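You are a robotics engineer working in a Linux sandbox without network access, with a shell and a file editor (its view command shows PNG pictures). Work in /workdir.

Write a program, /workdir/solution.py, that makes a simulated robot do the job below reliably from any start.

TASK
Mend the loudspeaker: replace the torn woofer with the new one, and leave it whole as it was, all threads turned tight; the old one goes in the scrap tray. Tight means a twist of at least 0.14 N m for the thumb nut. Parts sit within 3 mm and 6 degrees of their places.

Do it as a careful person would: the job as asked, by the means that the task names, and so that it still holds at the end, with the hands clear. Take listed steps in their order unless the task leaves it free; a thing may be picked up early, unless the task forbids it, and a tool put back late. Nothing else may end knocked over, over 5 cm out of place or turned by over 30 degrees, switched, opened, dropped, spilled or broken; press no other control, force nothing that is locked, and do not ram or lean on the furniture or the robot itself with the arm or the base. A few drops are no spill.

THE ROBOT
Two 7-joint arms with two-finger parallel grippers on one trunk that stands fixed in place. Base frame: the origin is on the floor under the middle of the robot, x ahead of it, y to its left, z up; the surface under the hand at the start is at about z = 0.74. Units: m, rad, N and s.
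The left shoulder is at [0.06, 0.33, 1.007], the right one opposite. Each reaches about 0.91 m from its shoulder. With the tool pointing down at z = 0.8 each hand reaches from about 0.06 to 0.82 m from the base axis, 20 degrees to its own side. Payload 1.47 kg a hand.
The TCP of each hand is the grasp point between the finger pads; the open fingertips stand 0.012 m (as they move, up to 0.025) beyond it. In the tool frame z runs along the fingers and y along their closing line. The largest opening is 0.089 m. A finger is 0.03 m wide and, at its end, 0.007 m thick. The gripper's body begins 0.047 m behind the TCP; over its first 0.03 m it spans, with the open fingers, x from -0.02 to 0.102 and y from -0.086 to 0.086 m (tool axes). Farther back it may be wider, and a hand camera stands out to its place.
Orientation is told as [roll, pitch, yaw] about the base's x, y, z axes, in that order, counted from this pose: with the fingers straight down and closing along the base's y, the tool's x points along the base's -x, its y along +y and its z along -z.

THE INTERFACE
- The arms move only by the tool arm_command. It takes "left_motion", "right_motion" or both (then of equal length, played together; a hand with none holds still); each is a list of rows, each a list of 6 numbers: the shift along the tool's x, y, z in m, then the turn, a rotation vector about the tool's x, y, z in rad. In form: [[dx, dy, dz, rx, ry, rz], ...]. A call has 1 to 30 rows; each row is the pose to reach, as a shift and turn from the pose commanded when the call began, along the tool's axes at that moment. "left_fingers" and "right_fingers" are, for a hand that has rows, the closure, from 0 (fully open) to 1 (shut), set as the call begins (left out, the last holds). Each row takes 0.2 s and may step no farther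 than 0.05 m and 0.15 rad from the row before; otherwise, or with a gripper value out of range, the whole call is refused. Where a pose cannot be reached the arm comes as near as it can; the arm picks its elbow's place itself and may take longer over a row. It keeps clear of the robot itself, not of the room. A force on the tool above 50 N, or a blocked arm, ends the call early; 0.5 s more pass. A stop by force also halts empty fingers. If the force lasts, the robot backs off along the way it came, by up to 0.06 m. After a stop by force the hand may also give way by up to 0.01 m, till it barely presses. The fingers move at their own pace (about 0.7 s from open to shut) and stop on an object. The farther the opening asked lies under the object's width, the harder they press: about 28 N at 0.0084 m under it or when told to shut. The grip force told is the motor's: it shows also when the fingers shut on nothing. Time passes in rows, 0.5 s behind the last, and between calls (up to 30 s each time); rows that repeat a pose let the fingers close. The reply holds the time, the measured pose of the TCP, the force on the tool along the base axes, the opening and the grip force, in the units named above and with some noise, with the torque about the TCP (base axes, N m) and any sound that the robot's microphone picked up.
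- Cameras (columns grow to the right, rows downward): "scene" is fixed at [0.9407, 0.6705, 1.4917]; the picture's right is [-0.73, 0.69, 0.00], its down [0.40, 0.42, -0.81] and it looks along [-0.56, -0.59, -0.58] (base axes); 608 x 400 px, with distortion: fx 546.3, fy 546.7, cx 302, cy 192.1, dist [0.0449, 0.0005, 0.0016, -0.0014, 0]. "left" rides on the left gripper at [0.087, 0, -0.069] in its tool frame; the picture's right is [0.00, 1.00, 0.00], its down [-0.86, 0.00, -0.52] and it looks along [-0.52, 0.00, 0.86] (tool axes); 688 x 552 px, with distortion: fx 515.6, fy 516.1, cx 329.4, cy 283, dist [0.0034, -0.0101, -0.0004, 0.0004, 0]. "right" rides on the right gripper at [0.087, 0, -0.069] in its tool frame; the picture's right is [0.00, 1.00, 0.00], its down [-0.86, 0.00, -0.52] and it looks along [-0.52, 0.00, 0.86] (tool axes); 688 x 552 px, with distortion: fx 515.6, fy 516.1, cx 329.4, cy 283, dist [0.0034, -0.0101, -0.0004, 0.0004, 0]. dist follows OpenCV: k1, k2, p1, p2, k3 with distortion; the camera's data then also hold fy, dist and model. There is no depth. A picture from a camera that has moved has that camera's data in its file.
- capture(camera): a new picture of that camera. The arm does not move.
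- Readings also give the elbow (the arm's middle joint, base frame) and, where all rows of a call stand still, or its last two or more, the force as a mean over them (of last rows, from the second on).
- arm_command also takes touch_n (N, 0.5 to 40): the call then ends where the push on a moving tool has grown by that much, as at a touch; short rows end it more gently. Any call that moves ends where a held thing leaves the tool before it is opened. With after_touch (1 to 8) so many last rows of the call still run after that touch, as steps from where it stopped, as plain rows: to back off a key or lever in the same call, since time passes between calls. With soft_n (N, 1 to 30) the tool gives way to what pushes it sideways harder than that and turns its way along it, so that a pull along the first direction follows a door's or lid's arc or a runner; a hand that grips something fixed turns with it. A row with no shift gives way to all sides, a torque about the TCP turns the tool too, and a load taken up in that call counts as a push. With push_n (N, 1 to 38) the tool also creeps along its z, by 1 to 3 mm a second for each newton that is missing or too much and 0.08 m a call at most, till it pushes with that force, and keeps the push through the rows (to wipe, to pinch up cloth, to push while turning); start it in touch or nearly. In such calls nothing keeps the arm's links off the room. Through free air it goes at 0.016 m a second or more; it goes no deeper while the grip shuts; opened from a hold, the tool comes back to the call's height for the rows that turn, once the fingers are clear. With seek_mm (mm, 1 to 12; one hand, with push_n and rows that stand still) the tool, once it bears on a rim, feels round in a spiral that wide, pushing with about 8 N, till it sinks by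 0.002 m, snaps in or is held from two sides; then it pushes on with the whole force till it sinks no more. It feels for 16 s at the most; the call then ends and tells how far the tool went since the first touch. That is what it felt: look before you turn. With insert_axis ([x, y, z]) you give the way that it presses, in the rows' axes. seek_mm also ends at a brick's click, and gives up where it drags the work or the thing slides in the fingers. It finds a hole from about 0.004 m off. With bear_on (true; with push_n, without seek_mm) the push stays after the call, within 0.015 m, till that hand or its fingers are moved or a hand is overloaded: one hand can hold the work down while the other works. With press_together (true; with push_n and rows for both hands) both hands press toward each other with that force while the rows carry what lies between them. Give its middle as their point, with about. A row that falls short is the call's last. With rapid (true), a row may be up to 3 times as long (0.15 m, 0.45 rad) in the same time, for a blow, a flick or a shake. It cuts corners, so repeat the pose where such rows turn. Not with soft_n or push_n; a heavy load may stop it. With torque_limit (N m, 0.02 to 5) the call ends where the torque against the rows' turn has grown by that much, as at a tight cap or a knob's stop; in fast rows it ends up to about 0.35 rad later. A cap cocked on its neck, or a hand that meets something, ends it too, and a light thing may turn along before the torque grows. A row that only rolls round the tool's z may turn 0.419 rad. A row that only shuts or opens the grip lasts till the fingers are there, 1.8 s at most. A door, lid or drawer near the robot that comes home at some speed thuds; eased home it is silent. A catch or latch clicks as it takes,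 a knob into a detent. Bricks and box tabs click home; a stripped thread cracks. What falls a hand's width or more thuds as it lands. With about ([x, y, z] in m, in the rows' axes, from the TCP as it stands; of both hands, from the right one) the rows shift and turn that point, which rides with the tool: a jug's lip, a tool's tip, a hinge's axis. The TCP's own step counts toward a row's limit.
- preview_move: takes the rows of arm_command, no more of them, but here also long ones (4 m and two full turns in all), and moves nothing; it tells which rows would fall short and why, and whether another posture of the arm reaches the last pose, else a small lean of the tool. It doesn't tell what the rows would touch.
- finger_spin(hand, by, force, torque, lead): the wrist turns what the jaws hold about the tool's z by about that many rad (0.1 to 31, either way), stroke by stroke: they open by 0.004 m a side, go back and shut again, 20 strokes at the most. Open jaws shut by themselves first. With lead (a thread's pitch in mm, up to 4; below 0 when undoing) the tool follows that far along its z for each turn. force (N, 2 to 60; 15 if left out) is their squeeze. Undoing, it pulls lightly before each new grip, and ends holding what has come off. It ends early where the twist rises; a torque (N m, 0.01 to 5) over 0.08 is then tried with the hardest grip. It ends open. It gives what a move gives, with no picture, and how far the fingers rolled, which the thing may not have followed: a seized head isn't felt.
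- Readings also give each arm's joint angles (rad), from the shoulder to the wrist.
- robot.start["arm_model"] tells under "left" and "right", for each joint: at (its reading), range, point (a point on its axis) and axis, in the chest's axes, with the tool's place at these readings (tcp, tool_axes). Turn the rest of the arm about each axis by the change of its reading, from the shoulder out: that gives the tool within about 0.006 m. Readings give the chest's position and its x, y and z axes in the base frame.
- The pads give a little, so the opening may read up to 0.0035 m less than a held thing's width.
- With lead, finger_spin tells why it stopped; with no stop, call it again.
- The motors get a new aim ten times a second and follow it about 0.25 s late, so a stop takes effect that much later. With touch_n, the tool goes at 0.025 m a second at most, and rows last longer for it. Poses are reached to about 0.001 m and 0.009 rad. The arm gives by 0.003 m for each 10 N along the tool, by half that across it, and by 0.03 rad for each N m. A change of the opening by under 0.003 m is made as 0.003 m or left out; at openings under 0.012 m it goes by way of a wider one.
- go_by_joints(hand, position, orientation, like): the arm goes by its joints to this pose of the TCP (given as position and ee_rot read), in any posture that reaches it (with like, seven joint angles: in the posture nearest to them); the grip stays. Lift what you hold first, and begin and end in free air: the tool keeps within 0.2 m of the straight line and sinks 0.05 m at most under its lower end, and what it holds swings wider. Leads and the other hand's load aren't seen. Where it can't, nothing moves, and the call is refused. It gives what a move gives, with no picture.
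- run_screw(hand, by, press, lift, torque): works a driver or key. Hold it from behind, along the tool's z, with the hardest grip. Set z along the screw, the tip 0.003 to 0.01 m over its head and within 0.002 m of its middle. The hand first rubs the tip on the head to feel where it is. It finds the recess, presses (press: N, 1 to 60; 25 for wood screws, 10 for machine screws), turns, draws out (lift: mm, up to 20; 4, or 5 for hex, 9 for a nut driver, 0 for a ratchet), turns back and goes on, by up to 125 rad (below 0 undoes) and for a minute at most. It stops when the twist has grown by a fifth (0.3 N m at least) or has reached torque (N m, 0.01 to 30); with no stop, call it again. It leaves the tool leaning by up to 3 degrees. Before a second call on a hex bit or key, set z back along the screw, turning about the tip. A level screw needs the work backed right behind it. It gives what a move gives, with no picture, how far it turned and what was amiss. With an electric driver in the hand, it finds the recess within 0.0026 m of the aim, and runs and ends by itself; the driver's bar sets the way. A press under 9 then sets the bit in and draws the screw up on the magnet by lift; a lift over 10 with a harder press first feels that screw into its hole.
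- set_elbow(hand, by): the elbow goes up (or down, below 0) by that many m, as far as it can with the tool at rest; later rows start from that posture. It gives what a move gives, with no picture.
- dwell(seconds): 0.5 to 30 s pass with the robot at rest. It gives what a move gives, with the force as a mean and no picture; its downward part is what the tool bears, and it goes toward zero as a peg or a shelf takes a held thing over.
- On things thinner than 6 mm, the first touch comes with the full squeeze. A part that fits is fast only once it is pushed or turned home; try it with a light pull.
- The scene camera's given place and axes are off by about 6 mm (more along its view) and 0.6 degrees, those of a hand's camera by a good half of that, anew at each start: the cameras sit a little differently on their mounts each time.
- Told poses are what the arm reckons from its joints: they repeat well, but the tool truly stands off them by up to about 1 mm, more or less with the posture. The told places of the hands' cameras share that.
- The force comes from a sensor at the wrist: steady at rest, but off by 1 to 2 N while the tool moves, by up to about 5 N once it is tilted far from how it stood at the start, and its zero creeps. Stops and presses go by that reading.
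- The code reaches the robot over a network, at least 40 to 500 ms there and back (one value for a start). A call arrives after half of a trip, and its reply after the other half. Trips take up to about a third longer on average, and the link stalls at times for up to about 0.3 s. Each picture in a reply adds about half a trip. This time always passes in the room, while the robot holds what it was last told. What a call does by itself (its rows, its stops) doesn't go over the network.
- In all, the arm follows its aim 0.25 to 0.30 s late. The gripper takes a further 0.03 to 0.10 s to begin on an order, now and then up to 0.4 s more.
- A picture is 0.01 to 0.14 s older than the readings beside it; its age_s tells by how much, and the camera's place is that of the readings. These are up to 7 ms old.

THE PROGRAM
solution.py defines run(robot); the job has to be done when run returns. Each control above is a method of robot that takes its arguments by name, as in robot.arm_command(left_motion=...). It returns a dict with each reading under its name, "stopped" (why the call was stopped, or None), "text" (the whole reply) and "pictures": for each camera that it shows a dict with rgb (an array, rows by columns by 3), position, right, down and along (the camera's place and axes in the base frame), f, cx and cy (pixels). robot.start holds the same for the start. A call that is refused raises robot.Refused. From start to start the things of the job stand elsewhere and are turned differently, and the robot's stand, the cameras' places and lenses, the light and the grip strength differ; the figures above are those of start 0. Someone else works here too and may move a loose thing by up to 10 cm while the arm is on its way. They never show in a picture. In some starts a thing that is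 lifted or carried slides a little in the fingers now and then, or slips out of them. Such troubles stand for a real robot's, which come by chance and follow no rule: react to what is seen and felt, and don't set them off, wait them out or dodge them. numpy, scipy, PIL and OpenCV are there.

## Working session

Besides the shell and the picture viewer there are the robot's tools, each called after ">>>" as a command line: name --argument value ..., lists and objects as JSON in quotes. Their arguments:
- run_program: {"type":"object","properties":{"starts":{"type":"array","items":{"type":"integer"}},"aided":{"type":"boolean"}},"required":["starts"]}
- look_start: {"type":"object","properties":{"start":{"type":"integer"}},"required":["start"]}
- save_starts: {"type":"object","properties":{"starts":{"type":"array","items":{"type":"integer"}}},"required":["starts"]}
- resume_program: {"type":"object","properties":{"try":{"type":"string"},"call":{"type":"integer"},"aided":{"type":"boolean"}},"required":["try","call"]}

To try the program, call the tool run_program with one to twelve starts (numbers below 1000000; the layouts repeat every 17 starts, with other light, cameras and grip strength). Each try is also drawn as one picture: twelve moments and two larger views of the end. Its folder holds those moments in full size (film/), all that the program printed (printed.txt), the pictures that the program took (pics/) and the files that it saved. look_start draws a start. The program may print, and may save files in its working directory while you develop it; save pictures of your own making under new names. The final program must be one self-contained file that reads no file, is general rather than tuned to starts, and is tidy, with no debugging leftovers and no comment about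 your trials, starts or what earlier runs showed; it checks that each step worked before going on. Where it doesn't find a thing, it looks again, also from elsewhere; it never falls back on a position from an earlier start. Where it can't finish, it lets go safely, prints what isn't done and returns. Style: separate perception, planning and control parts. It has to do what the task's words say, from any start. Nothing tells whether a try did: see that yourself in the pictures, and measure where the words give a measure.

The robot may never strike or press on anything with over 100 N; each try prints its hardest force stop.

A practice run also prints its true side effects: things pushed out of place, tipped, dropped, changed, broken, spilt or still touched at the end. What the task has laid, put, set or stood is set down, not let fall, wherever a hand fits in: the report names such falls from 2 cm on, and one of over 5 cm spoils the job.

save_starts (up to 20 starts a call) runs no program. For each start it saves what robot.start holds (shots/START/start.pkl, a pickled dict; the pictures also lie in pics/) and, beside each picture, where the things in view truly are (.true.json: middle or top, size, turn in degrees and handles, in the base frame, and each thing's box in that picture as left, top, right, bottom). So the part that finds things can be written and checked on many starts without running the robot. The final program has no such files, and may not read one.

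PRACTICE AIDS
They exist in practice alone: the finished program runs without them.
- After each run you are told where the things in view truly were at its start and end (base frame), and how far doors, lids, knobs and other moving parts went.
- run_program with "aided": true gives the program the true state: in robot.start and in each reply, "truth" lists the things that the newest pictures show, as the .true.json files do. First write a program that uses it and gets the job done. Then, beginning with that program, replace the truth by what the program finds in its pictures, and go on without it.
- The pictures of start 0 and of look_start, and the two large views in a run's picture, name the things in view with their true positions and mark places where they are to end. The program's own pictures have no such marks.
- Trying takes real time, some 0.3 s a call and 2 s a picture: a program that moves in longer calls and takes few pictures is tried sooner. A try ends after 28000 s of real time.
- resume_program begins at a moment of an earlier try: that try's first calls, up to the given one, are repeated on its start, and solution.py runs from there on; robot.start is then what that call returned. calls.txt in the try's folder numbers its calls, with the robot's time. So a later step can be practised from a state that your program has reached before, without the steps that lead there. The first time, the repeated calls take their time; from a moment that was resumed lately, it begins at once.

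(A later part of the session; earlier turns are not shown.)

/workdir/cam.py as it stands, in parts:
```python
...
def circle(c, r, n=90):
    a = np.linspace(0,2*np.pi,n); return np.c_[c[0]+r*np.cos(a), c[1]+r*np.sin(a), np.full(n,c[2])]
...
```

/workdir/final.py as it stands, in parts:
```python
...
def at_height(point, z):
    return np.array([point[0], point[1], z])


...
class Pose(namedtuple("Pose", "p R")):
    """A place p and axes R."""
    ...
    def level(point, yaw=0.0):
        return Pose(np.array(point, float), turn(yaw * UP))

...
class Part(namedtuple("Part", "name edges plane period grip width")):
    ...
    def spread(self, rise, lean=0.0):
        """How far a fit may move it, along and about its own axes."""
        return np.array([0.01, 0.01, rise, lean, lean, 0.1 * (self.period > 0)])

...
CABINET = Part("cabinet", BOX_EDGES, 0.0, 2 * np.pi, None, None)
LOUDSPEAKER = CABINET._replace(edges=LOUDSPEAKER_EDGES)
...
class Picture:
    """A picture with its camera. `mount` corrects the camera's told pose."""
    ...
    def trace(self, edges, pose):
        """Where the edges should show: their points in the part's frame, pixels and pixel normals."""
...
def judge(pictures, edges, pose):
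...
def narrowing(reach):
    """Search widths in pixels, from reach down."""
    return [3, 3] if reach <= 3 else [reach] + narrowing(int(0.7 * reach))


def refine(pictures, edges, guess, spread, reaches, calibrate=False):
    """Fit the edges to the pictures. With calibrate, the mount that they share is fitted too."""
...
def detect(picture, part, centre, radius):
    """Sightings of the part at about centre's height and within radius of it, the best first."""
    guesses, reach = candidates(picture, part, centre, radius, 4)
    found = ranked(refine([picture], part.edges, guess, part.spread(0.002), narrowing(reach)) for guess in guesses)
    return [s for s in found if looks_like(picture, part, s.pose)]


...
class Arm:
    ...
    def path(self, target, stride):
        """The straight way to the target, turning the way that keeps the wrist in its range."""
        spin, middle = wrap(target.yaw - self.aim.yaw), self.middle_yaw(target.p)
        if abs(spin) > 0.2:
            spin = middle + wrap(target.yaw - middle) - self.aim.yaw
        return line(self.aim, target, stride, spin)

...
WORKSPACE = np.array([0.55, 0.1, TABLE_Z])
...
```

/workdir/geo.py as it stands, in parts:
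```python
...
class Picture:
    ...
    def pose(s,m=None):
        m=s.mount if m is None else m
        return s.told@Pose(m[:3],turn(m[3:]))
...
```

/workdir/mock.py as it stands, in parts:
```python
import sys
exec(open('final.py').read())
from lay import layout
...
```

>>> run_program --starts '[205,207,209,210,211,219,212,213,214,215,216,217]' --aided false

```text
start 205: the program ran to its end; ended at 1351 s after 681 calls; force stops 0; side effects: none; picture: runs/033_start205/film.png
truly, at the start (base frame, m): speaker cabinet middle [0.493, 0.058, 0.807], turned -127.0 degrees; new woofer middle [0.429, 0.358, 0.781], turned -93.0 degrees; wire guard middle [0.514, 0.086, 0.884], turned -127.0 degrees; thumb nut middle [0.481, 0.042, 0.877], turned -127.0 degrees; thumb nut middle [0.581, 0.084, 0.877], turned -127.0 degrees; thumb nut middle [0.494, 0.149, 0.877], turned -127.0 degrees; torn woofer middle [0.514, 0.086, 0.843], turned -127.0 degrees; scrap tray top [0.413, -0.266, 0.744], turned -78.0 degrees; scrap tray middle [0.413, -0.266, 0.752], turned -78.0 degrees; blue spares tray middle [0.43, 0.366, 0.746], turned -93.0 degrees
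truly, at the end (base frame, m): speaker cabinet middle [0.493, 0.058, 0.807], turned -127.0 degrees; new woofer middle [0.513, 0.086, 0.843], turned -127.0 degrees; wire guard middle [0.514, 0.087, 0.884], turned -127.0 degrees; thumb nut middle [0.481, 0.042, 0.877], turned -92.0 degrees; thumb nut middle [0.58, 0.085, 0.877], turned -159.0 degrees; thumb nut middle [0.493, 0.149, 0.877], turned -86.0 degrees; torn woofer middle [0.407, -0.264, 0.781], turned -180.0 degrees; scrap tray top [0.413, -0.266, 0.744], turned -78.0 degrees; scrap tray middle [0.413, -0.266, 0.752], turned -78.0 degrees
The loudspeaker is mended and the torn woofer is in the scrap tray.

start 207: the program ran to its end; ended at 1373 s after 673 calls; force stops 0; side effects: none; picture: runs/033_start207/film.png
truly, at the start (base frame, m): speaker cabinet middle [0.561, 0.077, 0.807], turned -79.0 degrees; new woofer middle [0.525, 0.35, 0.781], turned -111.0 degrees; wire guard middle [0.555, 0.111, 0.884], turned -79.0 degrees; thumb nut middle [0.565, 0.057, 0.877], turned -79.0 degrees; thumb nut middle [0.601, 0.159, 0.877], turned -79.0 degrees; thumb nut middle [0.494, 0.139, 0.877], turned -79.0 degrees; torn woofer middle [0.555, 0.111, 0.843], turned -79.0 degrees; scrap tray top [0.566, -0.199, 0.744], turned -83.0 degrees; blue spares tray middle [0.528, 0.356, 0.746], turned -111.0 degrees; scrap tray middle [0.566, -0.199, 0.752], turned -83.0 degrees
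truly, at the end (base frame, m): speaker cabinet middle [0.561, 0.077, 0.807], turned -79.0 degrees; new woofer middle [0.555, 0.112, 0.843], turned -80.0 degrees; wire guard middle [0.554, 0.112, 0.884], turned -79.0 degrees; thumb nut middle [0.565, 0.057, 0.877], turned 143.0 degrees; thumb nut middle [0.6, 0.159, 0.877], turned -84.0 degrees; thumb nut middle [0.494, 0.139, 0.877], turned -31.0 degrees; torn woofer middle [0.573, -0.203, 0.781], turned -45.0 degrees; scrap tray top [0.566, -0.199, 0.744], turned -83.0 degrees
Trouble: the new woofer slipped out of the fingers.
The loudspeaker is mended and the torn woofer is in the scrap tray.

start 209: the program ran to its end; ended at 1321 s after 706 calls; force stops 0; side effects: none; picture: runs/033_start209/film.png
truly, at the start (base frame, m): speaker cabinet middle [0.61, 0.088, 0.807], turned -76.0 degrees; new woofer middle [0.428, 0.401, 0.781], turned -74.0 degrees; wire guard middle [0.601, 0.122, 0.884], turned -76.0 degrees; thumb nut middle [0.614, 0.068, 0.877], turned -76.0 degrees; thumb nut middle [0.645, 0.172, 0.877], turned -76.0 degrees; thumb nut middle [0.54, 0.147, 0.877], turned -76.0 degrees; torn woofer middle [0.601, 0.122, 0.843], turned -76.0 degrees; scrap tray top [0.392, -0.197, 0.744], turned -128.0 degrees; scrap tray middle [0.392, -0.197, 0.752], turned -128.0 degrees
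truly, at the end (base frame, m): speaker cabinet middle [0.61, 0.089, 0.807], turned -76.0 degrees; new woofer middle [0.602, 0.123, 0.843], turned -77.0 degrees; wire guard middle [0.601, 0.123, 0.884], turned -76.0 degrees; thumb nut middle [0.614, 0.069, 0.877], turned -72.0 degrees; thumb nut middle [0.645, 0.172, 0.877], turned -94.0 degrees; thumb nut middle [0.54, 0.147, 0.877], turned -34.0 degrees; torn woofer middle [0.394, -0.203, 0.781], turned -60.0 degrees
Trouble: the loudspeaker is nowhere to be seen.
The loudspeaker is mended and the torn woofer is in the scrap tray.

start 210: the program ran to its end; ended at 1365 s after 687 calls; force stops 0; side effects: none; picture: runs/033_start210/film.png
truly, at the start (base frame, m): speaker cabinet middle [0.545, 0.107, 0.807], turned -140.0 degrees; new woofer middle [0.523, 0.391, 0.781], turned -119.0 degrees; wire guard middle [0.572, 0.129, 0.884], turned -140.0 degrees; thumb nut middle [0.529, 0.094, 0.877], turned -140.0 degrees; thumb nut middle [0.636, 0.112, 0.877], turned -140.0 degrees; thumb nut middle [0.567, 0.196, 0.877], turned -140.0 degrees; torn woofer middle [0.572, 0.129, 0.843], turned -140.0 degrees; scrap tray top [0.458, -0.178, 0.744], turned -94.0 degrees; blue spares tray middle [0.526, 0.397, 0.746], turned -119.0 degrees; scrap tray middle [0.458, -0.178, 0.752], turned -94.0 degrees
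truly, at the end (base frame, m): speaker cabinet middle [0.545, 0.107, 0.807], turned -140.0 degrees; new woofer middle [0.572, 0.129, 0.843], turned -141.0 degrees; wire guard middle [0.572, 0.129, 0.884], turned -140.0 degrees; thumb nut middle [0.529, 0.094, 0.877], turned 27.0 degrees; thumb nut middle [0.636, 0.112, 0.877], turned -78.0 degrees; thumb nut middle [0.567, 0.196, 0.877], turned 62.0 degrees; torn woofer middle [0.452, -0.178, 0.781], turned -170.0 degrees
The loudspeaker is mended and the torn woofer is in the scrap tray.

start 211: the program ran to its end; ended at 1295 s after 683 calls; force stops 0; side effects: none; picture: runs/033_start211/film.png
truly, at the start (base frame, m): speaker cabinet middle [0.605, 0.163, 0.807], turned -116.0 degrees; new woofer middle [0.325, 0.321, 0.781], turned -83.0 degrees; wire guard middle [0.62, 0.194, 0.884], turned -116.0 degrees; thumb nut middle [0.596, 0.145, 0.877], turned -116.0 degrees; thumb nut middle [0.686, 0.205, 0.877], turned -116.0 degrees; thumb nut middle [0.588, 0.253, 0.877], turned -116.0 degrees; torn woofer middle [0.62, 0.194, 0.843], turned -116.0 degrees; scrap tray top [0.341, -0.163, 0.744], turned -63.0 degrees; blue spares tray middle [0.324, 0.328, 0.746], turned -83.0 degrees; scrap tray middle [0.341, -0.163, 0.752], turned -63.0 degrees
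truly, at the end (base frame, m): speaker cabinet middle [0.604, 0.163, 0.807], turned -116.0 degrees; new woofer middle [0.62, 0.195, 0.843], turned -116.0 degrees; wire guard middle [0.62, 0.195, 0.884], turned -116.0 degrees; thumb nut middle [0.596, 0.145, 0.877], turned -32.0 degrees; thumb nut middle [0.685, 0.206, 0.877], turned -174.0 degrees; thumb nut middle [0.588, 0.253, 0.877], turned -34.0 degrees; torn woofer middle [0.332, -0.161, 0.781], turned 180.0 degrees
The loudspeaker is mended and the torn woofer is in the scrap tray.

start 219: the program ran to its end; ended at 1422 s after 699 calls; force stops 0; side effects: none; picture: runs/033_start219/film.png
truly, at the start (base frame, m): speaker cabinet middle [0.684, 0.224, 0.807], turned -136.0 degrees; new woofer middle [0.48, 0.474, 0.781], turned -88.0 degrees; wire guard middle [0.709, 0.248, 0.884], turned -136.0 degrees; thumb nut middle [0.67, 0.21, 0.877], turned -136.0 degrees; thumb nut middle [0.774, 0.237, 0.877], turned -136.0 degrees; thumb nut middle [0.699, 0.314, 0.877], turned -136.0 degrees; torn woofer middle [0.709, 0.248, 0.843], turned -136.0 degrees; scrap tray top [0.579, -0.061, 0.744], turned -58.0 degrees; blue spares tray middle [0.48, 0.481, 0.746], turned -88.0 degrees; scrap tray middle [0.579, -0.061, 0.752], turned -58.0 degrees
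truly, at the end (base frame, m): speaker cabinet middle [0.66, 0.23, 0.807], turned -131.0 degrees; new woofer middle [0.684, 0.256, 0.843], turned -131.0 degrees; wire guard middle [0.684, 0.256, 0.884], turned -131.0 degrees; thumb nut middle [0.647, 0.214, 0.877], turned 170.0 degrees; thumb nut middle [0.749, 0.249, 0.877], turned -67.0 degrees; thumb nut middle [0.668, 0.32, 0.877], turned 102.0 degrees; torn woofer middle [0.573, -0.061, 0.781], turned -155.0 degrees; scrap tray top [0.579, -0.061, 0.744], turned -58.0 degrees
The loudspeaker is mended and the torn woofer is in the scrap tray.

start 212: the program ran to its end; ended at 1300 s after 697 calls; force stops 0; side effects: none; picture: runs/033_start212/film.png
truly, at the start (base frame, m): speaker cabinet middle [0.65, 0.033, 0.807], turned -71.0 degrees; new woofer middle [0.489, 0.369, 0.781], turned -109.0 degrees; wire guard middle [0.639, 0.066, 0.884], turned -71.0 degrees; thumb nut middle [0.657, 0.014, 0.877], turned -71.0 degrees; thumb nut middle [0.677, 0.12, 0.877], turned -71.0 degrees; thumb nut middle [0.575, 0.084, 0.877], turned -71.0 degrees; torn woofer middle [0.639, 0.066, 0.843], turned -71.0 degrees; scrap tray top [0.412, -0.243, 0.744], turned -87.0 degrees; scrap tray middle [0.412, -0.243, 0.752], turned -87.0 degrees
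truly, at the end (base frame, m): speaker cabinet middle [0.65, 0.033, 0.807], turned -71.0 degrees; new woofer middle [0.638, 0.066, 0.843], turned -71.0 degrees; wire guard middle [0.638, 0.066, 0.884], turned -71.0 degrees; thumb nut middle [0.657, 0.013, 0.877], turned 55.0 degrees; thumb nut middle [0.677, 0.12, 0.877], turned 151.0 degrees; thumb nut middle [0.575, 0.084, 0.877], turned -115.0 degrees; torn woofer middle [0.416, -0.249, 0.781], turned -60.0 degrees; scrap tray middle [0.412, -0.243, 0.752], turned -87.0 degrees
The loudspeaker is mended and the torn woofer is in the scrap tray.

start 213: the program ran to its end; ended at 1297 s after 705 calls; force stops 0; side effects: none; picture: runs/033_start213/film.png
truly, at the start (base frame, m): speaker cabinet middle [0.479, 0.065, 0.807], turned -115.0 degrees; new woofer middle [0.441, 0.366, 0.781], turned -85.0 degrees; wire guard middle [0.493, 0.097, 0.884], turned -115.0 degrees; thumb nut middle [0.47, 0.047, 0.877], turned -115.0 degrees; thumb nut middle [0.559, 0.109, 0.877], turned -115.0 degrees; thumb nut middle [0.461, 0.154, 0.877], turned -115.0 degrees; torn woofer middle [0.493, 0.097, 0.843], turned -115.0 degrees; scrap tray top [0.425, -0.256, 0.744], turned -85.0 degrees; scrap tray middle [0.425, -0.256, 0.752], turned -85.0 degrees; blue spares tray middle [0.44, 0.373, 0.746], turned -85.0 degrees
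truly, at the end (base frame, m): speaker cabinet middle [0.478, 0.065, 0.807], turned -115.0 degrees; new woofer middle [0.492, 0.097, 0.843], turned -115.0 degrees; wire guard middle [0.493, 0.098, 0.884], turned -115.0 degrees; thumb nut middle [0.469, 0.047, 0.877], turned 100.0 degrees; thumb nut middle [0.558, 0.109, 0.877], turned -139.0 degrees; thumb nut middle [0.459, 0.154, 0.877], turned 43.0 degrees; torn woofer middle [0.419, -0.255, 0.781], turned -180.0 degrees; scrap tray top [0.425, -0.256, 0.744], turned -85.0 degrees; scrap tray middle [0.425, -0.256, 0.752], turned -85.0 degrees
The loudspeaker is mended and the torn woofer is in the scrap tray.

start 214: the program ran to its end; ended at 1311 s after 734 calls; force stops 0; side effects: none; picture: runs/033_start214/film.png
truly, at the start (base frame, m): speaker cabinet middle [0.376, 0.075, 0.807], turned -60.0 degrees; new woofer middle [0.355, 0.341, 0.781], turned -102.0 degrees; wire guard middle [0.359, 0.105, 0.884], turned -60.0 degrees; thumb nut middle [0.386, 0.057, 0.877], turned -60.0 degrees; thumb nut middle [0.387, 0.165, 0.877], turned -60.0 degrees; thumb nut middle [0.293, 0.112, 0.877], turned -60.0 degrees; torn woofer middle [0.359, 0.105, 0.843], turned -60.0 degrees; scrap tray top [0.364, -0.213, 0.744], turned -87.0 degrees; scrap tray middle [0.364, -0.213, 0.752], turned -87.0 degrees; blue spares tray middle [0.357, 0.348, 0.746], turned -102.0 degrees
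truly, at the end (base frame, m): speaker cabinet middle [0.375, 0.075, 0.807], turned -61.0 degrees; new woofer middle [0.358, 0.106, 0.843], turned -61.0 degrees; wire guard middle [0.358, 0.106, 0.884], turned -61.0 degrees; thumb nut middle [0.385, 0.057, 0.877], turned -22.0 degrees; thumb nut middle [0.386, 0.166, 0.877], turned 52.0 degrees; thumb nut middle [0.292, 0.112, 0.877], turned 33.0 degrees; torn woofer middle [0.37, -0.218, 0.781], turned -60.0 degrees; scrap tray top [0.364, -0.213, 0.744], turned -87.0 degrees; scrap tray middle [0.364, -0.213, 0.752], turned -87.0 degrees
The loudspeaker is mended and the torn woofer is in the scrap tray.

start 215: the program ran to its end; ended at 1588 s after 724 calls; force stops 0; side effects: none; picture: runs/033_start215/film.png
truly, at the start (base frame, m): speaker cabinet middle [0.593, 0.15, 0.807], turned -108.0 degrees; new woofer middle [0.522, 0.446, 0.781], turned -99.0 degrees; wire guard middle [0.604, 0.184, 0.884], turned -108.0 degrees; thumb nut middle [0.587, 0.131, 0.877], turned -108.0 degrees; thumb nut middle [0.667, 0.203, 0.877], turned -108.0 degrees; thumb nut middle [0.564, 0.237, 0.877], turned -108.0 degrees; torn woofer middle [0.604, 0.184, 0.843], turned -108.0 degrees; scrap tray top [0.558, -0.136, 0.744], turned -86.0 degrees; blue spares tray middle [0.523, 0.453, 0.746], turned -99.0 degrees; scrap tray middle [0.558, -0.136, 0.752], turned -86.0 degrees
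truly, at the end (base frame, m): speaker cabinet middle [0.593, 0.15, 0.807], turned -108.0 degrees; new woofer middle [0.603, 0.183, 0.843], turned -108.0 degrees; wire guard middle [0.603, 0.184, 0.884], turned -108.0 degrees; thumb nut middle [0.586, 0.131, 0.877], turned -112.0 degrees; thumb nut middle [0.666, 0.204, 0.877], turned -137.0 degrees; thumb nut middle [0.563, 0.237, 0.877], turned 101.0 degrees; torn woofer middle [0.554, -0.141, 0.781], turned -165.0 degrees; scrap tray top [0.558, -0.136, 0.744], turned -86.0 degrees
Trouble: the guard slipped out of the fingers.
The loudspeaker is mended and the torn woofer is in the scrap tray.

start 216: the program ran to its end; ended at 1437 s after 722 calls; force stops 0; side effects: none; picture: runs/033_start216/film.png
truly, at the start (base frame, m): speaker cabinet middle [0.605, 0.027, 0.807], turned -108.0 degrees; new woofer middle [0.455, 0.317, 0.781], turned -109.0 degrees; wire guard middle [0.616, 0.06, 0.884], turned -108.0 degrees; thumb nut middle [0.599, 0.008, 0.877], turned -108.0 degrees; thumb nut middle [0.679, 0.08, 0.877], turned -108.0 degrees; thumb nut middle [0.577, 0.114, 0.877], turned -108.0 degrees; torn woofer middle [0.616, 0.06, 0.843], turned -108.0 degrees; scrap tray top [0.5, -0.247, 0.744], turned -92.0 degrees; blue spares tray middle [0.457, 0.324, 0.746], turned -109.0 degrees; scrap tray middle [0.5, -0.247, 0.752], turned -92.0 degrees
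truly, at the end (base frame, m): speaker cabinet middle [0.605, 0.027, 0.807], turned -108.0 degrees; new woofer middle [0.616, 0.06, 0.843], turned -108.0 degrees; wire guard middle [0.613, 0.073, 0.884], turned 132.0 degrees; thumb nut middle [0.599, 0.008, 0.877], turned 97.0 degrees; thumb nut middle [0.679, 0.08, 0.877], turned -126.0 degrees; thumb nut middle [0.576, 0.114, 0.877], turned -56.0 degrees; torn woofer middle [0.495, -0.246, 0.781], turned -175.0 degrees; scrap tray top [0.5, -0.247, 0.744], turned -92.0 degrees
Trouble: the guard slipped out of the fingers.
The loudspeaker is mended and the torn woofer is in the scrap tray.

start 217: the program ran to its end; ended at 1269 s after 680 calls; force stops 0; side effects: none; picture: runs/033_start217/film.png
truly, at the start (base frame, m): speaker cabinet middle [0.613, 0.03, 0.807], turned -84.0 degrees; new woofer middle [0.538, 0.304, 0.781], turned -64.0 degrees; wire guard middle [0.609, 0.065, 0.884], turned -84.0 degrees; thumb nut middle [0.615, 0.01, 0.877], turned -84.0 degrees; thumb nut middle [0.658, 0.109, 0.877], turned -84.0 degrees; thumb nut middle [0.551, 0.097, 0.877], turned -84.0 degrees; torn woofer middle [0.609, 0.065, 0.843], turned -84.0 degrees; scrap tray top [0.646, -0.276, 0.744], turned -105.0 degrees; blue spares tray middle [0.535, 0.31, 0.746], turned -64.0 degrees
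truly, at the end (base frame, m): speaker cabinet middle [0.613, 0.03, 0.807], turned -84.0 degrees; new woofer middle [0.61, 0.065, 0.843], turned -84.0 degrees; wire guard middle [0.609, 0.066, 0.884], turned -84.0 degrees; thumb nut middle [0.615, 0.01, 0.877], turned 139.0 degrees; thumb nut middle [0.658, 0.109, 0.877], turned -83.0 degrees; thumb nut middle [0.551, 0.097, 0.877], turned -30.0 degrees; torn woofer middle [0.65, -0.281, 0.781], turned -45.0 degrees
The loudspeaker is mended and the torn woofer is in the scrap tray.
```

```bash
cd /workdir && ls runs/033_start209 && head -70 runs/033_start209/calls.txt | cut -c1-170 && ls runs/033_start209/pics | head -40
```

```text
calls.txt
film
film.png
pics
printed.txt
solution.py
1 2.9 s arm_command
2 6.5 s go_by_joints
3 7.3 s arm_command
4 7.3 s capture
5 17.1 s arm_command
6 17.2 s capture
7 24.0 s arm_command
8 24.1 s capture
9 27.3 s arm_command
10 27.4 s capture
11 30.6 s arm_command
12 30.7 s capture
13 33.9 s arm_command
14 33.9 s capture
15 37.0 s arm_command
16 37.1 s capture
17 43.9 s arm_command
18 43.9 s capture
19 52.0 s arm_command
20 52.1 s capture
21 58.9 s arm_command
22 58.9 s capture
23 62.1 s arm_command
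24 62.2 s capture
25 65.4 s arm_command
26 65.5 s capture
27 68.8 s arm_command
28 68.9 s capture
29 71.6 s arm_command
30 71.7 s capture
31 80.2 s arm_command
32 80.2 s capture
33 87.6 s arm_command
34 87.7 s capture
35 93.2 s arm_command
36 93.3 s capture
37 102.6 s arm_command
38 102.7 s capture
39 110.2 s arm_command
40 110.2 s capture
41 113.4 s arm_command
42 113.5 s capture
43 116.6 s arm_command
44 116.7 s capture
45 120.0 s arm_command
46 120.0 s capture
47 122.0 s arm_command
48 123.0 s arm_command
49 127.3 s arm_command
50 128.6 s arm_command
51 132.1 s arm_command
52 132.1 s capture
53 144.6 s arm_command
54 144.7 s capture
55 149.2 s arm_command
56 149.3 s capture
57 153.7 s arm_command
58 153.8 s capture
59 159.4 s arm_command
60 159.5 s capture
61 164.1 s arm_command
62 164.1 s capture
63 168.9 s arm_command
64 169.0 s capture
65 173.5 s arm_command
66 173.6 s capture
67 186.5 s arm_command
68 189.1 s arm_command
69 189.9 s arm_command
70 190.7 s arm_command
000_left.json
000_left.png
000_right.json
000_right.png
000_scene.json
000_scene.png
005_scene.json
005_scene.png
008_left.json
008_left.png
011_left.json
011_left.png
013_left.json
013_left.png
016_left.json
016_left.png
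018_left.json
018_left.png
021_left.json
021_left.png
024_left.json
024_left.png
027_left.json
027_left.png
030_left.json
030_left.png
032_left.json
032_left.png
035_left.json
035_left.png
037_left.json
037_left.png
040_left.json
040_left.png
043_left.json
043_left.png
046_left.json
046_left.png
049_scene.json
049_scene.png
```

View /workdir/runs/033_start216/film.png

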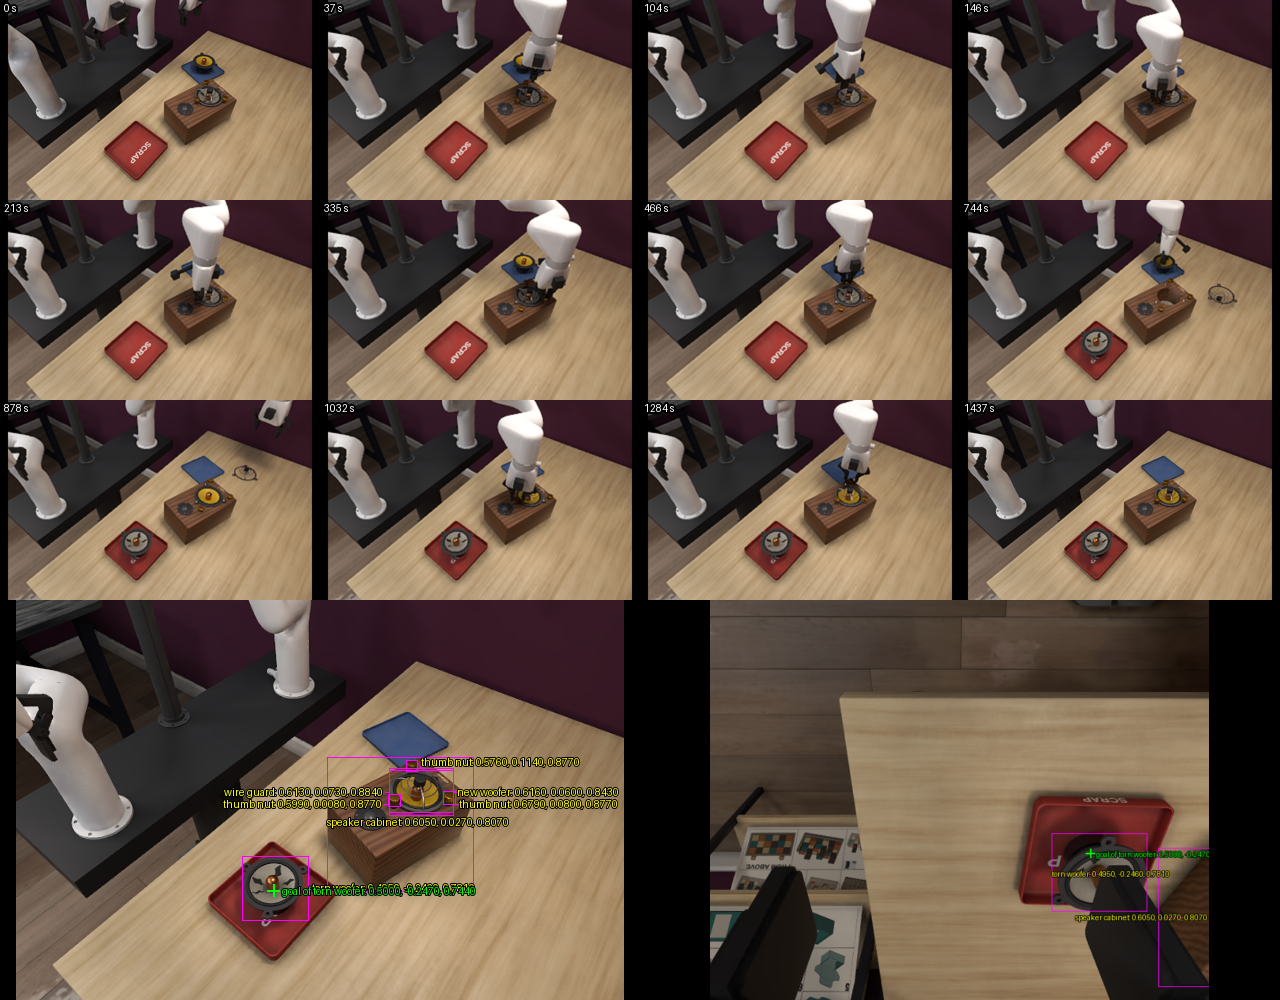

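```bash
cd /workdir && cat runs/033_start209/pics/008_left.json; echo; ls runs/033_start209/pics/*.png | head -30; cat > tmp/v1.py <<'EOF'
exec(open('final.py').read())
import json,glob,sys
from PIL import Image
def load(f,mount=None):
    d=json.load(open(f.replace('.png','.json'))); d['rgb']=np.array(Image.open(f).convert('RGB'))
    return d
EOF
```

```text
{"position": [0.7114, 0.0825, 1.1202], "right": [-0.3577, -0.9339, -0.001], "down": [-0.7988, 0.3054, 0.5183], "along": [-0.4837, 0.1862, -0.8553], "f": 515.6, "cx": 329.4, "cy": 283.0, "fy": 516.1, "dist": [0.0034, -0.0101, -0.0004, 0.0004, 0], "model": "radial", "age_s": 0.116}
runs/033_start209/pics/000_left.png
runs/033_start209/pics/000_right.png
runs/033_start209/pics/000_scene.png
runs/033_start209/pics/005_scene.png
runs/033_start209/pics/008_left.png
runs/033_start209/pics/011_left.png
runs/033_start209/pics/013_left.png
runs/033_start209/pics/016_left.png
runs/033_start209/pics/018_left.png
runs/033_start209/pics/021_left.png
runs/033_start209/pics/024_left.png
runs/033_start209/pics/027_left.png
runs/033_start209/pics/030_left.png
runs/033_start209/pics/032_left.png
runs/033_start209/pics/035_left.png
runs/033_start209/pics/037_left.png
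runs/033_start209/pics/040_left.png
runs/033_start209/pics/043_left.png
runs/033_start209/pics/046_left.png
runs/033_start209/pics/049_scene.png
runs/033_start209/pics/052_left.png
runs/033_start209/pics/055_left.png
runs/033_start209/pics/057_left.png
runs/033_start209/pics/060_left.png
runs/033_start209/pics/062_left.png
runs/033_start209/pics/070_scene.png
runs/033_start209/pics/073_left.png
runs/033_start209/pics/075_left.png
runs/033_start209/pics/078_scene.png
runs/033_start209/pics/080_left.png
```

```bash
cd /workdir && cat > tmp/v2.py <<'EOF'
exec(open('tmp/v1.py').read())
D='runs/033_start209/pics/'
sc=Picture(load(D+'005_scene.png'))
for s in detect(sc,LOUDSPEAKER,at_height(WORKSPACE,0.862),0.55): print('scene',s.pose.p.round(3),np.degrees(s.pose.yaw).round(),round(s.agreement,2),round(s.share,2))
ims=[]
for grp in (['008','011','013','016','018'],['052','055','057','060','062']):
    P=[Picture(load(D+n+'_left.png'),np.zeros(6),0.089) for n in grp]
    rough=detect(P[0],LOUDSPEAKER,np.array([0.601,0.122,0.862]),0.06)
    for s in rough: print('far',s.pose.p.round(3),np.degrees(s.pose.yaw).round(),round(s.agreement,2),round(s.share,2))
    g=Pose.level(at_height(rough[0].pose.p,0.862),rough[0].pose.yaw)
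    f=refine(P,LOUDSPEAKER.edges,g,CABINET.spread(1e-5),narrowing(20),calibrate=True)
    print(f.pose.p.round(4),np.degrees(f.pose.yaw).round(1),f.agreement,P[0].mount.round(4),[round(judge([p],LOUDSPEAKER.edges,f.pose).agreement,2) for p in P])
    for p in P[:3]:
        im=p.shot['rgb'].copy()
        for x,y in p.trace(LOUDSPEAKER.edges,f.pose)[1]: cv2.circle(im,(int(round(x)),int(round(y))),1,(0,255,0),-1)
        ims.append(cv2.resize(im,None,fx=0.75,fy=0.75,interpolation=cv2.INTER_AREA))
Image.fromarray(np.vstack([np.hstack(ims[:3]),np.hstack(ims[3:])])).save('tmp/m.png')
EOF
python3 tmp/v2.py
```

```text
scene [0.603 0.123 0.862] -77.0 0.93 1.0
scene [0.466 0.405 0.862] -164.0 0.46 0.95
scene [0.622 0.041 0.861] 103.0 0.4 1.0
scene [0.17  0.339 0.862] -180.0 0.3 1.0
far [0.607 0.128 0.871] -77.0 0.89 0.94
far [0.593 0.068 0.863] -82.0 0.08 0.82
far [0.643 0.172 0.862] -179.0 0.06 0.97
far [0.557 0.165 0.862] -72.0 0.04 1.0
[0.6016 0.1288 0.862 ] -77.0 0.6489590627892383 [ 0.0007 -0.0016  0.0093 -0.0064  0.0028  0.0012] [0.86, 0.52, 0.9, 0.57, 0.42]
far [0.607 0.129 0.871] -77.0 0.9 0.94
far [0.591 0.07  0.863] -82.0 0.08 0.82
far [0.555 0.171 0.862] -72.0 0.06 1.0
far [0.643 0.172 0.862] -179.0 0.05 0.97
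[0.6001 0.1289 0.862 ] -76.4 0.9149340176829387 [ 0.0032  0.0002  0.0106 -0.0024 -0.0027 -0.0036] [0.9, 0.93, 0.9, 0.91, 0.94]
```

View /workdir/tmp/m.png

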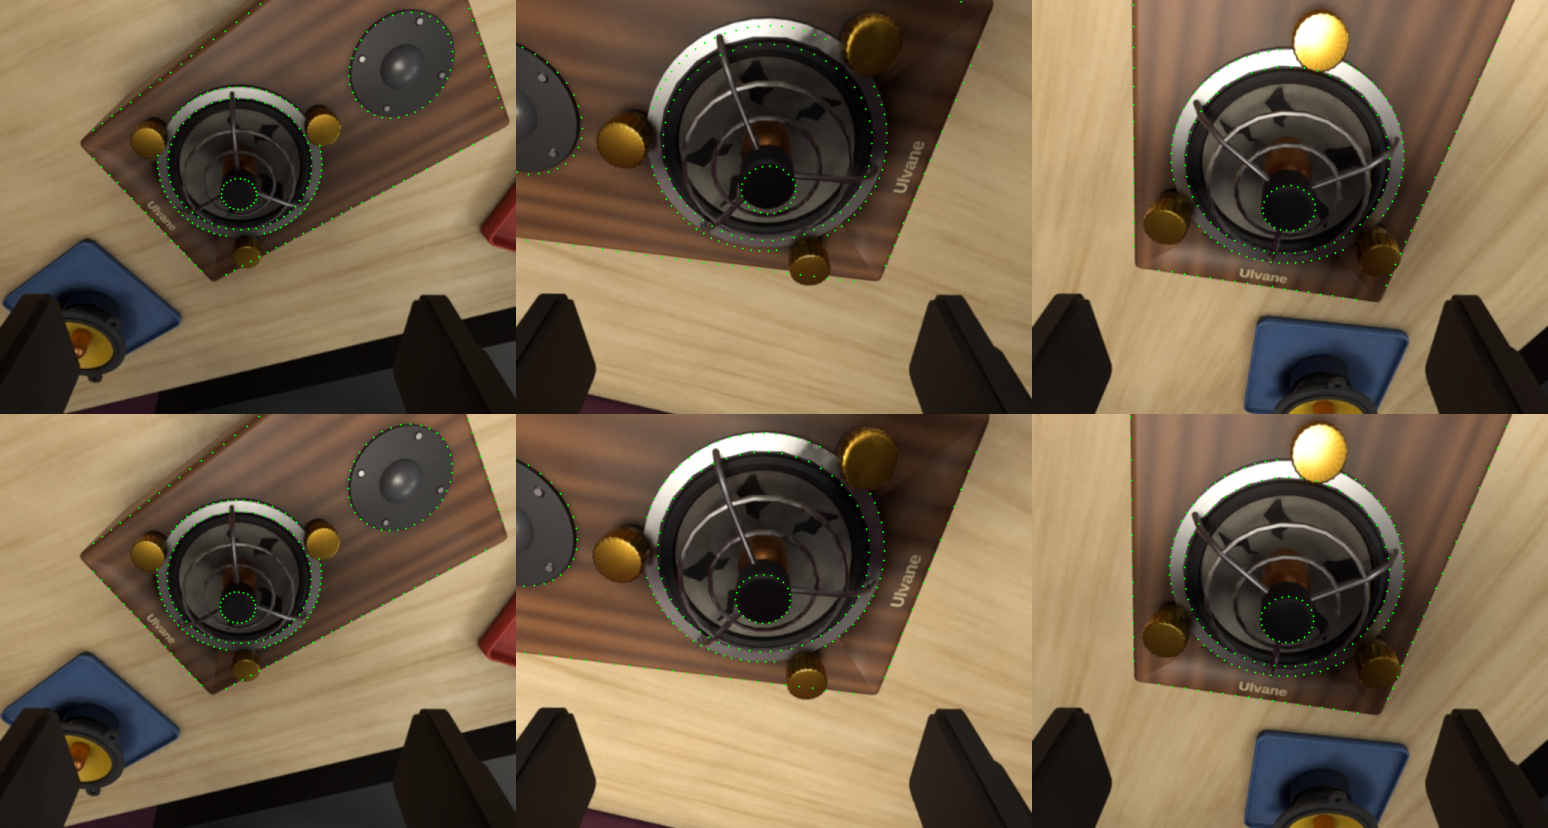

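```bash
cd /workdir && cat > tmp/v3.py <<'EOF'
exec(open('tmp/v1.py').read())
import os,re,time,pickle
from multiprocessing import Pool
def group(run):
    fs=sorted(glob.glob(f'runs/{run}/pics/*_left.png'))[1:6]
    return fs
def plain(P,g):
    return refine(P,LOUDSPEAKER.edges,g,CABINET.spread(1e-5),narrowing(20),calibrate=True)
def job(run):
    fs=group(run)
    if len(fs)<5: return None
    P=[Picture(load(f),np.zeros(6),0.089) for f in fs]
    t=open(f'runs/{run}/printed.txt').read() if os.path.exists(f'runs/{run}/printed.txt') else ''
    c=P[0].told; centre=c.p+c.R[:,2]*(0.862-c.p[2])/c.R[2,2]
    rough=detect(P[0],LOUDSPEAKER,centre,0.1)
    if not rough or rough[0].agreement<0.5: return run,None
    g=Pose.level(at_height(rough[0].pose.p,0.862),rough[0].pose.yaw)
    f=plain(P,g); a=[f.agreement]; m=[P[0].mount.copy()]
    for _ in range(2):
        f=plain(P,f.pose); a.append(f.agreement); m.append(P[0].mount.copy())
    return run,np.round(a,2),np.round(1000*m[-1],1),f.pose
runs=[r for r in sorted(os.listdir('runs')) if r[:3] in ('009','011','012','032','033')]
with Pool(4) as p: R=p.map(job,runs)
for r in R: print(r[:3] if r else r)
pickle.dump([(r[0],r[2]/1000,tuple(r[3])) for r in R if r and r[1] is not None and r[1][-1]>0.8],open('tmp/cal.pkl','wb'))
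EOF
nproc; time python3 tmp/v3.py
```

```text
2
('009_start10', array([0.92, 0.92, 0.92]), array([-1.7,  1. , -3. ,  4.4,  3.3, -3.1]))
('009_start13', array([0.91, 0.91, 0.91]), array([ 0.4,  0.4, -2.9, -4.3,  0.5, -3.5]))
('009_start14', array([0.91, 0.91, 0.91]), array([-3.1,  1. , -0.6, -0.6, -7.8,  4.1]))
('009_start17', array([0.93, 0.93, 0.93]), array([ 1.2,  2.4, -0.6,  4.3,  6.8,  0.9]))
('009_start18', array([0.92, 0.92, 0.92]), array([ 0.9, -0.3,  1.8,  6.2, -2.7, -3.1]))
('009_start2', array([0.92, 0.92, 0.92]), array([-2. , -2.8,  0.8,  1.9,  4.3, -5.5]))
('009_start20', array([0.9, 0.9, 0.9]), array([ 0.8, -5.3, -3.6,  1.6, -4.7, -1. ]))
('009_start25', array([0.93, 0.93, 0.93]), array([-2.9,  1.4,  2.9,  1.5, -0.9,  3.7]))
('009_start29', array([0.91, 0.91, 0.91]), array([-2.9,  0.3,  1.8,  2.1,  0.1,  0. ]))
('009_start32', array([0.92, 0.92, 0.92]), array([-3.1,  1.3, -3.7, -1. , -0.1, -0. ]))
('009_start33', array([0.92, 0.92, 0.92]), array([ 0.3, -1.3,  4.3,  7.2, -0.1, -2.6]))
('009_start7', array([0.91, 0.91, 0.91]), array([ 3.4,  0.4,  8.6, -1.8,  3.8, -3.4]))
('011_start10', array([0.92, 0.92, 0.92]), array([-2. ,  0.8, -3. ,  3.4,  5.4, -5.3]))
('011_start13', array([0.91, 0.91, 0.91]), array([ 0.8,  0.4, -2.9, -3.9, -1.1, -2.6]))
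('011_start18', array([0.92, 0.92, 0.92]), array([ -0.1,  -0.6,   1.7,   5.1,   2.2, -10.5]))
('011_start29', array([0.91, 0.91, 0.91]), array([-3. ,  0.2,  1.8,  1.9,  0.1,  0. ]))
('011_start38', array([0.92, 0.92, 0.92]), array([-1.2,  4.3,  2.8,  3.1, 10.4, -2.4]))
('011_start39', array([0.9, 0.9, 0.9]), array([ 1.5,  2. , -6.4, -3.3, -0. ,  3.4]))
('011_start40', array([0.92, 0.92, 0.92]), array([ 0.2, -0. ,  3.9,  0.1,  2. , -5.8]))
('011_start43', array([0.92, 0.92, 0.92]), array([ 2.5,  1.8,  3.8,  5.8, -7.4, 14.5]))
('011_start44', array([0.92, 0.92, 0.92]), array([ 1.3,  0.2, -0.1, -4.4, -3.9,  2.2]))
('011_start45', array([0.91, 0.91, 0.91]), array([-4.1, -0.4, -3.3,  2.9, -0. , -2.5]))
('011_start47', array([0.92, 0.92, 0.92]), array([-0.8,  3. , -8.7, -4.1,  5.7,  0.3]))
('011_start49', array([0.91, 0.91, 0.91]), array([ 3.2, -1.5,  0.6,  3.6, -1.1,  0.2]))
('012_start13', array([0.91, 0.91, 0.91]), array([ 0.7,  0.4, -2.9, -4.1, -0.8, -3.1]))
('012_start30', array([0.91, 0.91, 0.91]), array([-1.8, -2.1,  2.4,  0.9,  3.6, -0.8]))
('012_start49', array([0.91, 0.91, 0.91]), array([ 3.6, -0.9,  0.6,  6.4, -2.9, -0.9]))
('012_start51', array([0.9, 0.9, 0.9]), array([-0.3, -4.1, -0.4, -4.4,  8.7, -9.1]))
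('012_start52', array([0.9, 0.9, 0.9]), array([-3.5,  1.5,  1.5,  4.6, -2.7, -2.1]))
('012_start53', array([0.91, 0.91, 0.91]), array([-1.7,  0.5,  0.2, -4.5, -3. ,  1.1]))
('012_start54', array([0.92, 0.92, 0.92]), array([-2.3, -0. ,  0.8,  1.4,  4.2,  3.8]))
('012_start55', array([0.89, 0.89, 0.89]), array([ 1.8, -1.4,  0.6, -0.1,  2.8,  4.7]))
('012_start56', array([0.92, 0.92, 0.92]), array([-1.1, -0.9,  7.1, -0.2,  0.2, -3.9]))
('012_start57', array([0.9, 0.9, 0.9]), array([-0.2, -3.7, -4.2, -0.3, -2.6, -2.2]))
('012_start58', array([0.93, 0.93, 0.93]), array([-1.6,  1.7, -3.5,  3.5,  2.4, -3.7]))
('012_start66', array([0.92, 0.92, 0.92]), array([-1. ,  2.2, -1. ,  1.1, -6.2,  2.7]))
('032_start100', array([0.93, 0.93, 0.93]), array([-1.2, -0.8, -3.9, -4.4, -1.6, -6.5]))
('032_start102', array([0.91, 0.91, 0.91]), array([ 4.9,  0.6, -5.4,  3.7,  1.7, -0.3]))
('032_start104', array([0.9, 0.9, 0.9]), array([-1.7,  0.2, -0.4, -3.8,  5.1, -0.5]))
('032_start106', array([0.91, 0.91, 0.91]), array([-0.1,  1.3,  6.1,  0.1,  6.6,  0.5]))
('032_start59', array([0.91, 0.91, 0.91]), array([ 2. ,  2. ,  2.6,  4.5, -8. ,  0.9]))
('032_start60', array([0.92, 0.92, 0.92]), array([0.3, 2.4, 0.1, 2.3, 1.6, 0.4]))
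('032_start61', array([0.91, 0.91, 0.91]), array([ 2.6,  2.7, -7. , -3.4,  7.9, -1.4]))
('032_start62', array([0.92, 0.92, 0.92]), array([-4.8, -1.8,  3.3, -3.7,  2.2, -7.9]))
('032_start63', array([0.91, 0.91, 0.91]), array([ 4.3,  2.5,  1.2, -0.9, -1.9, -0.8]))
('032_start64', array([0.91, 0.91, 0.91]), array([-2.4,  2.6,  5.9,  2.6,  0.6, -1.4]))
('032_start65', array([0.92, 0.92, 0.92]), array([-1.8,  0.7, -1.6,  3.9,  2.3, -5.6]))
('032_start67', array([0.91, 0.91, 0.91]), array([-3.4,  3.2,  1.7, -1.8,  5.6, -7.3]))
('033_start205', array([0.91, 0.91, 0.91]), array([ 2.1, -1.3, -1.6,  3.2,  6.9,  5. ]))
('033_start207', array([0.92, 0.92, 0.92]), array([ 2.7,  1.8,  5.2,  5.5, -1.1, -4.1]))
('033_start209', array([0.62, 0.91, 0.91]), array([  4.7,  -0.7,  10.7,  -7.3, -11.3,   7.8]))
('033_start210', array([0.91, 0.91, 0.91]), array([ 1.1,  1.1,  2.7,  0.1, -2.7,  3.5]))
('033_start211', array([0.92, 0.92, 0.92]), array([-2.4,  1.3,  3.7, -1.3,  0.7,  5.1]))
('033_start212', array([0.91, 0.91, 0.91]), array([ 1. , -1.4, -6.6,  6.5,  0.9, -1.4]))
('033_start213', array([0.9, 0.9, 0.9]), array([ -2.8,   3.2, -12.3,  -3.3,   1.2,  -2.3]))
('033_start214', array([0.93, 0.93, 0.93]), array([-2.3,  5. , -2.7,  2.2,  3.3, -1.9]))
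('033_start215', array([0.91, 0.91, 0.91]), array([ 3.2, -1.5, -1.2, -0.2,  6.3, -1. ]))
('033_start216', array([0.92, 0.92, 0.92]), array([-2.7,  1.3, -0.4,  0.7,  7.4,  2.6]))
('033_start217', array([0.93, 0.93, 0.93]), array([-0.1,  3.3,  2.5, -1.9,  5.7, -1.6]))
('033_start219', array([0.91, 0.91, 0.91]), array([-0.1,  1.9,  2.2,  7.2,  1.3, -0.5]))
real	1m39.563s
user	3m6.258s
sys	0m6.445s
```

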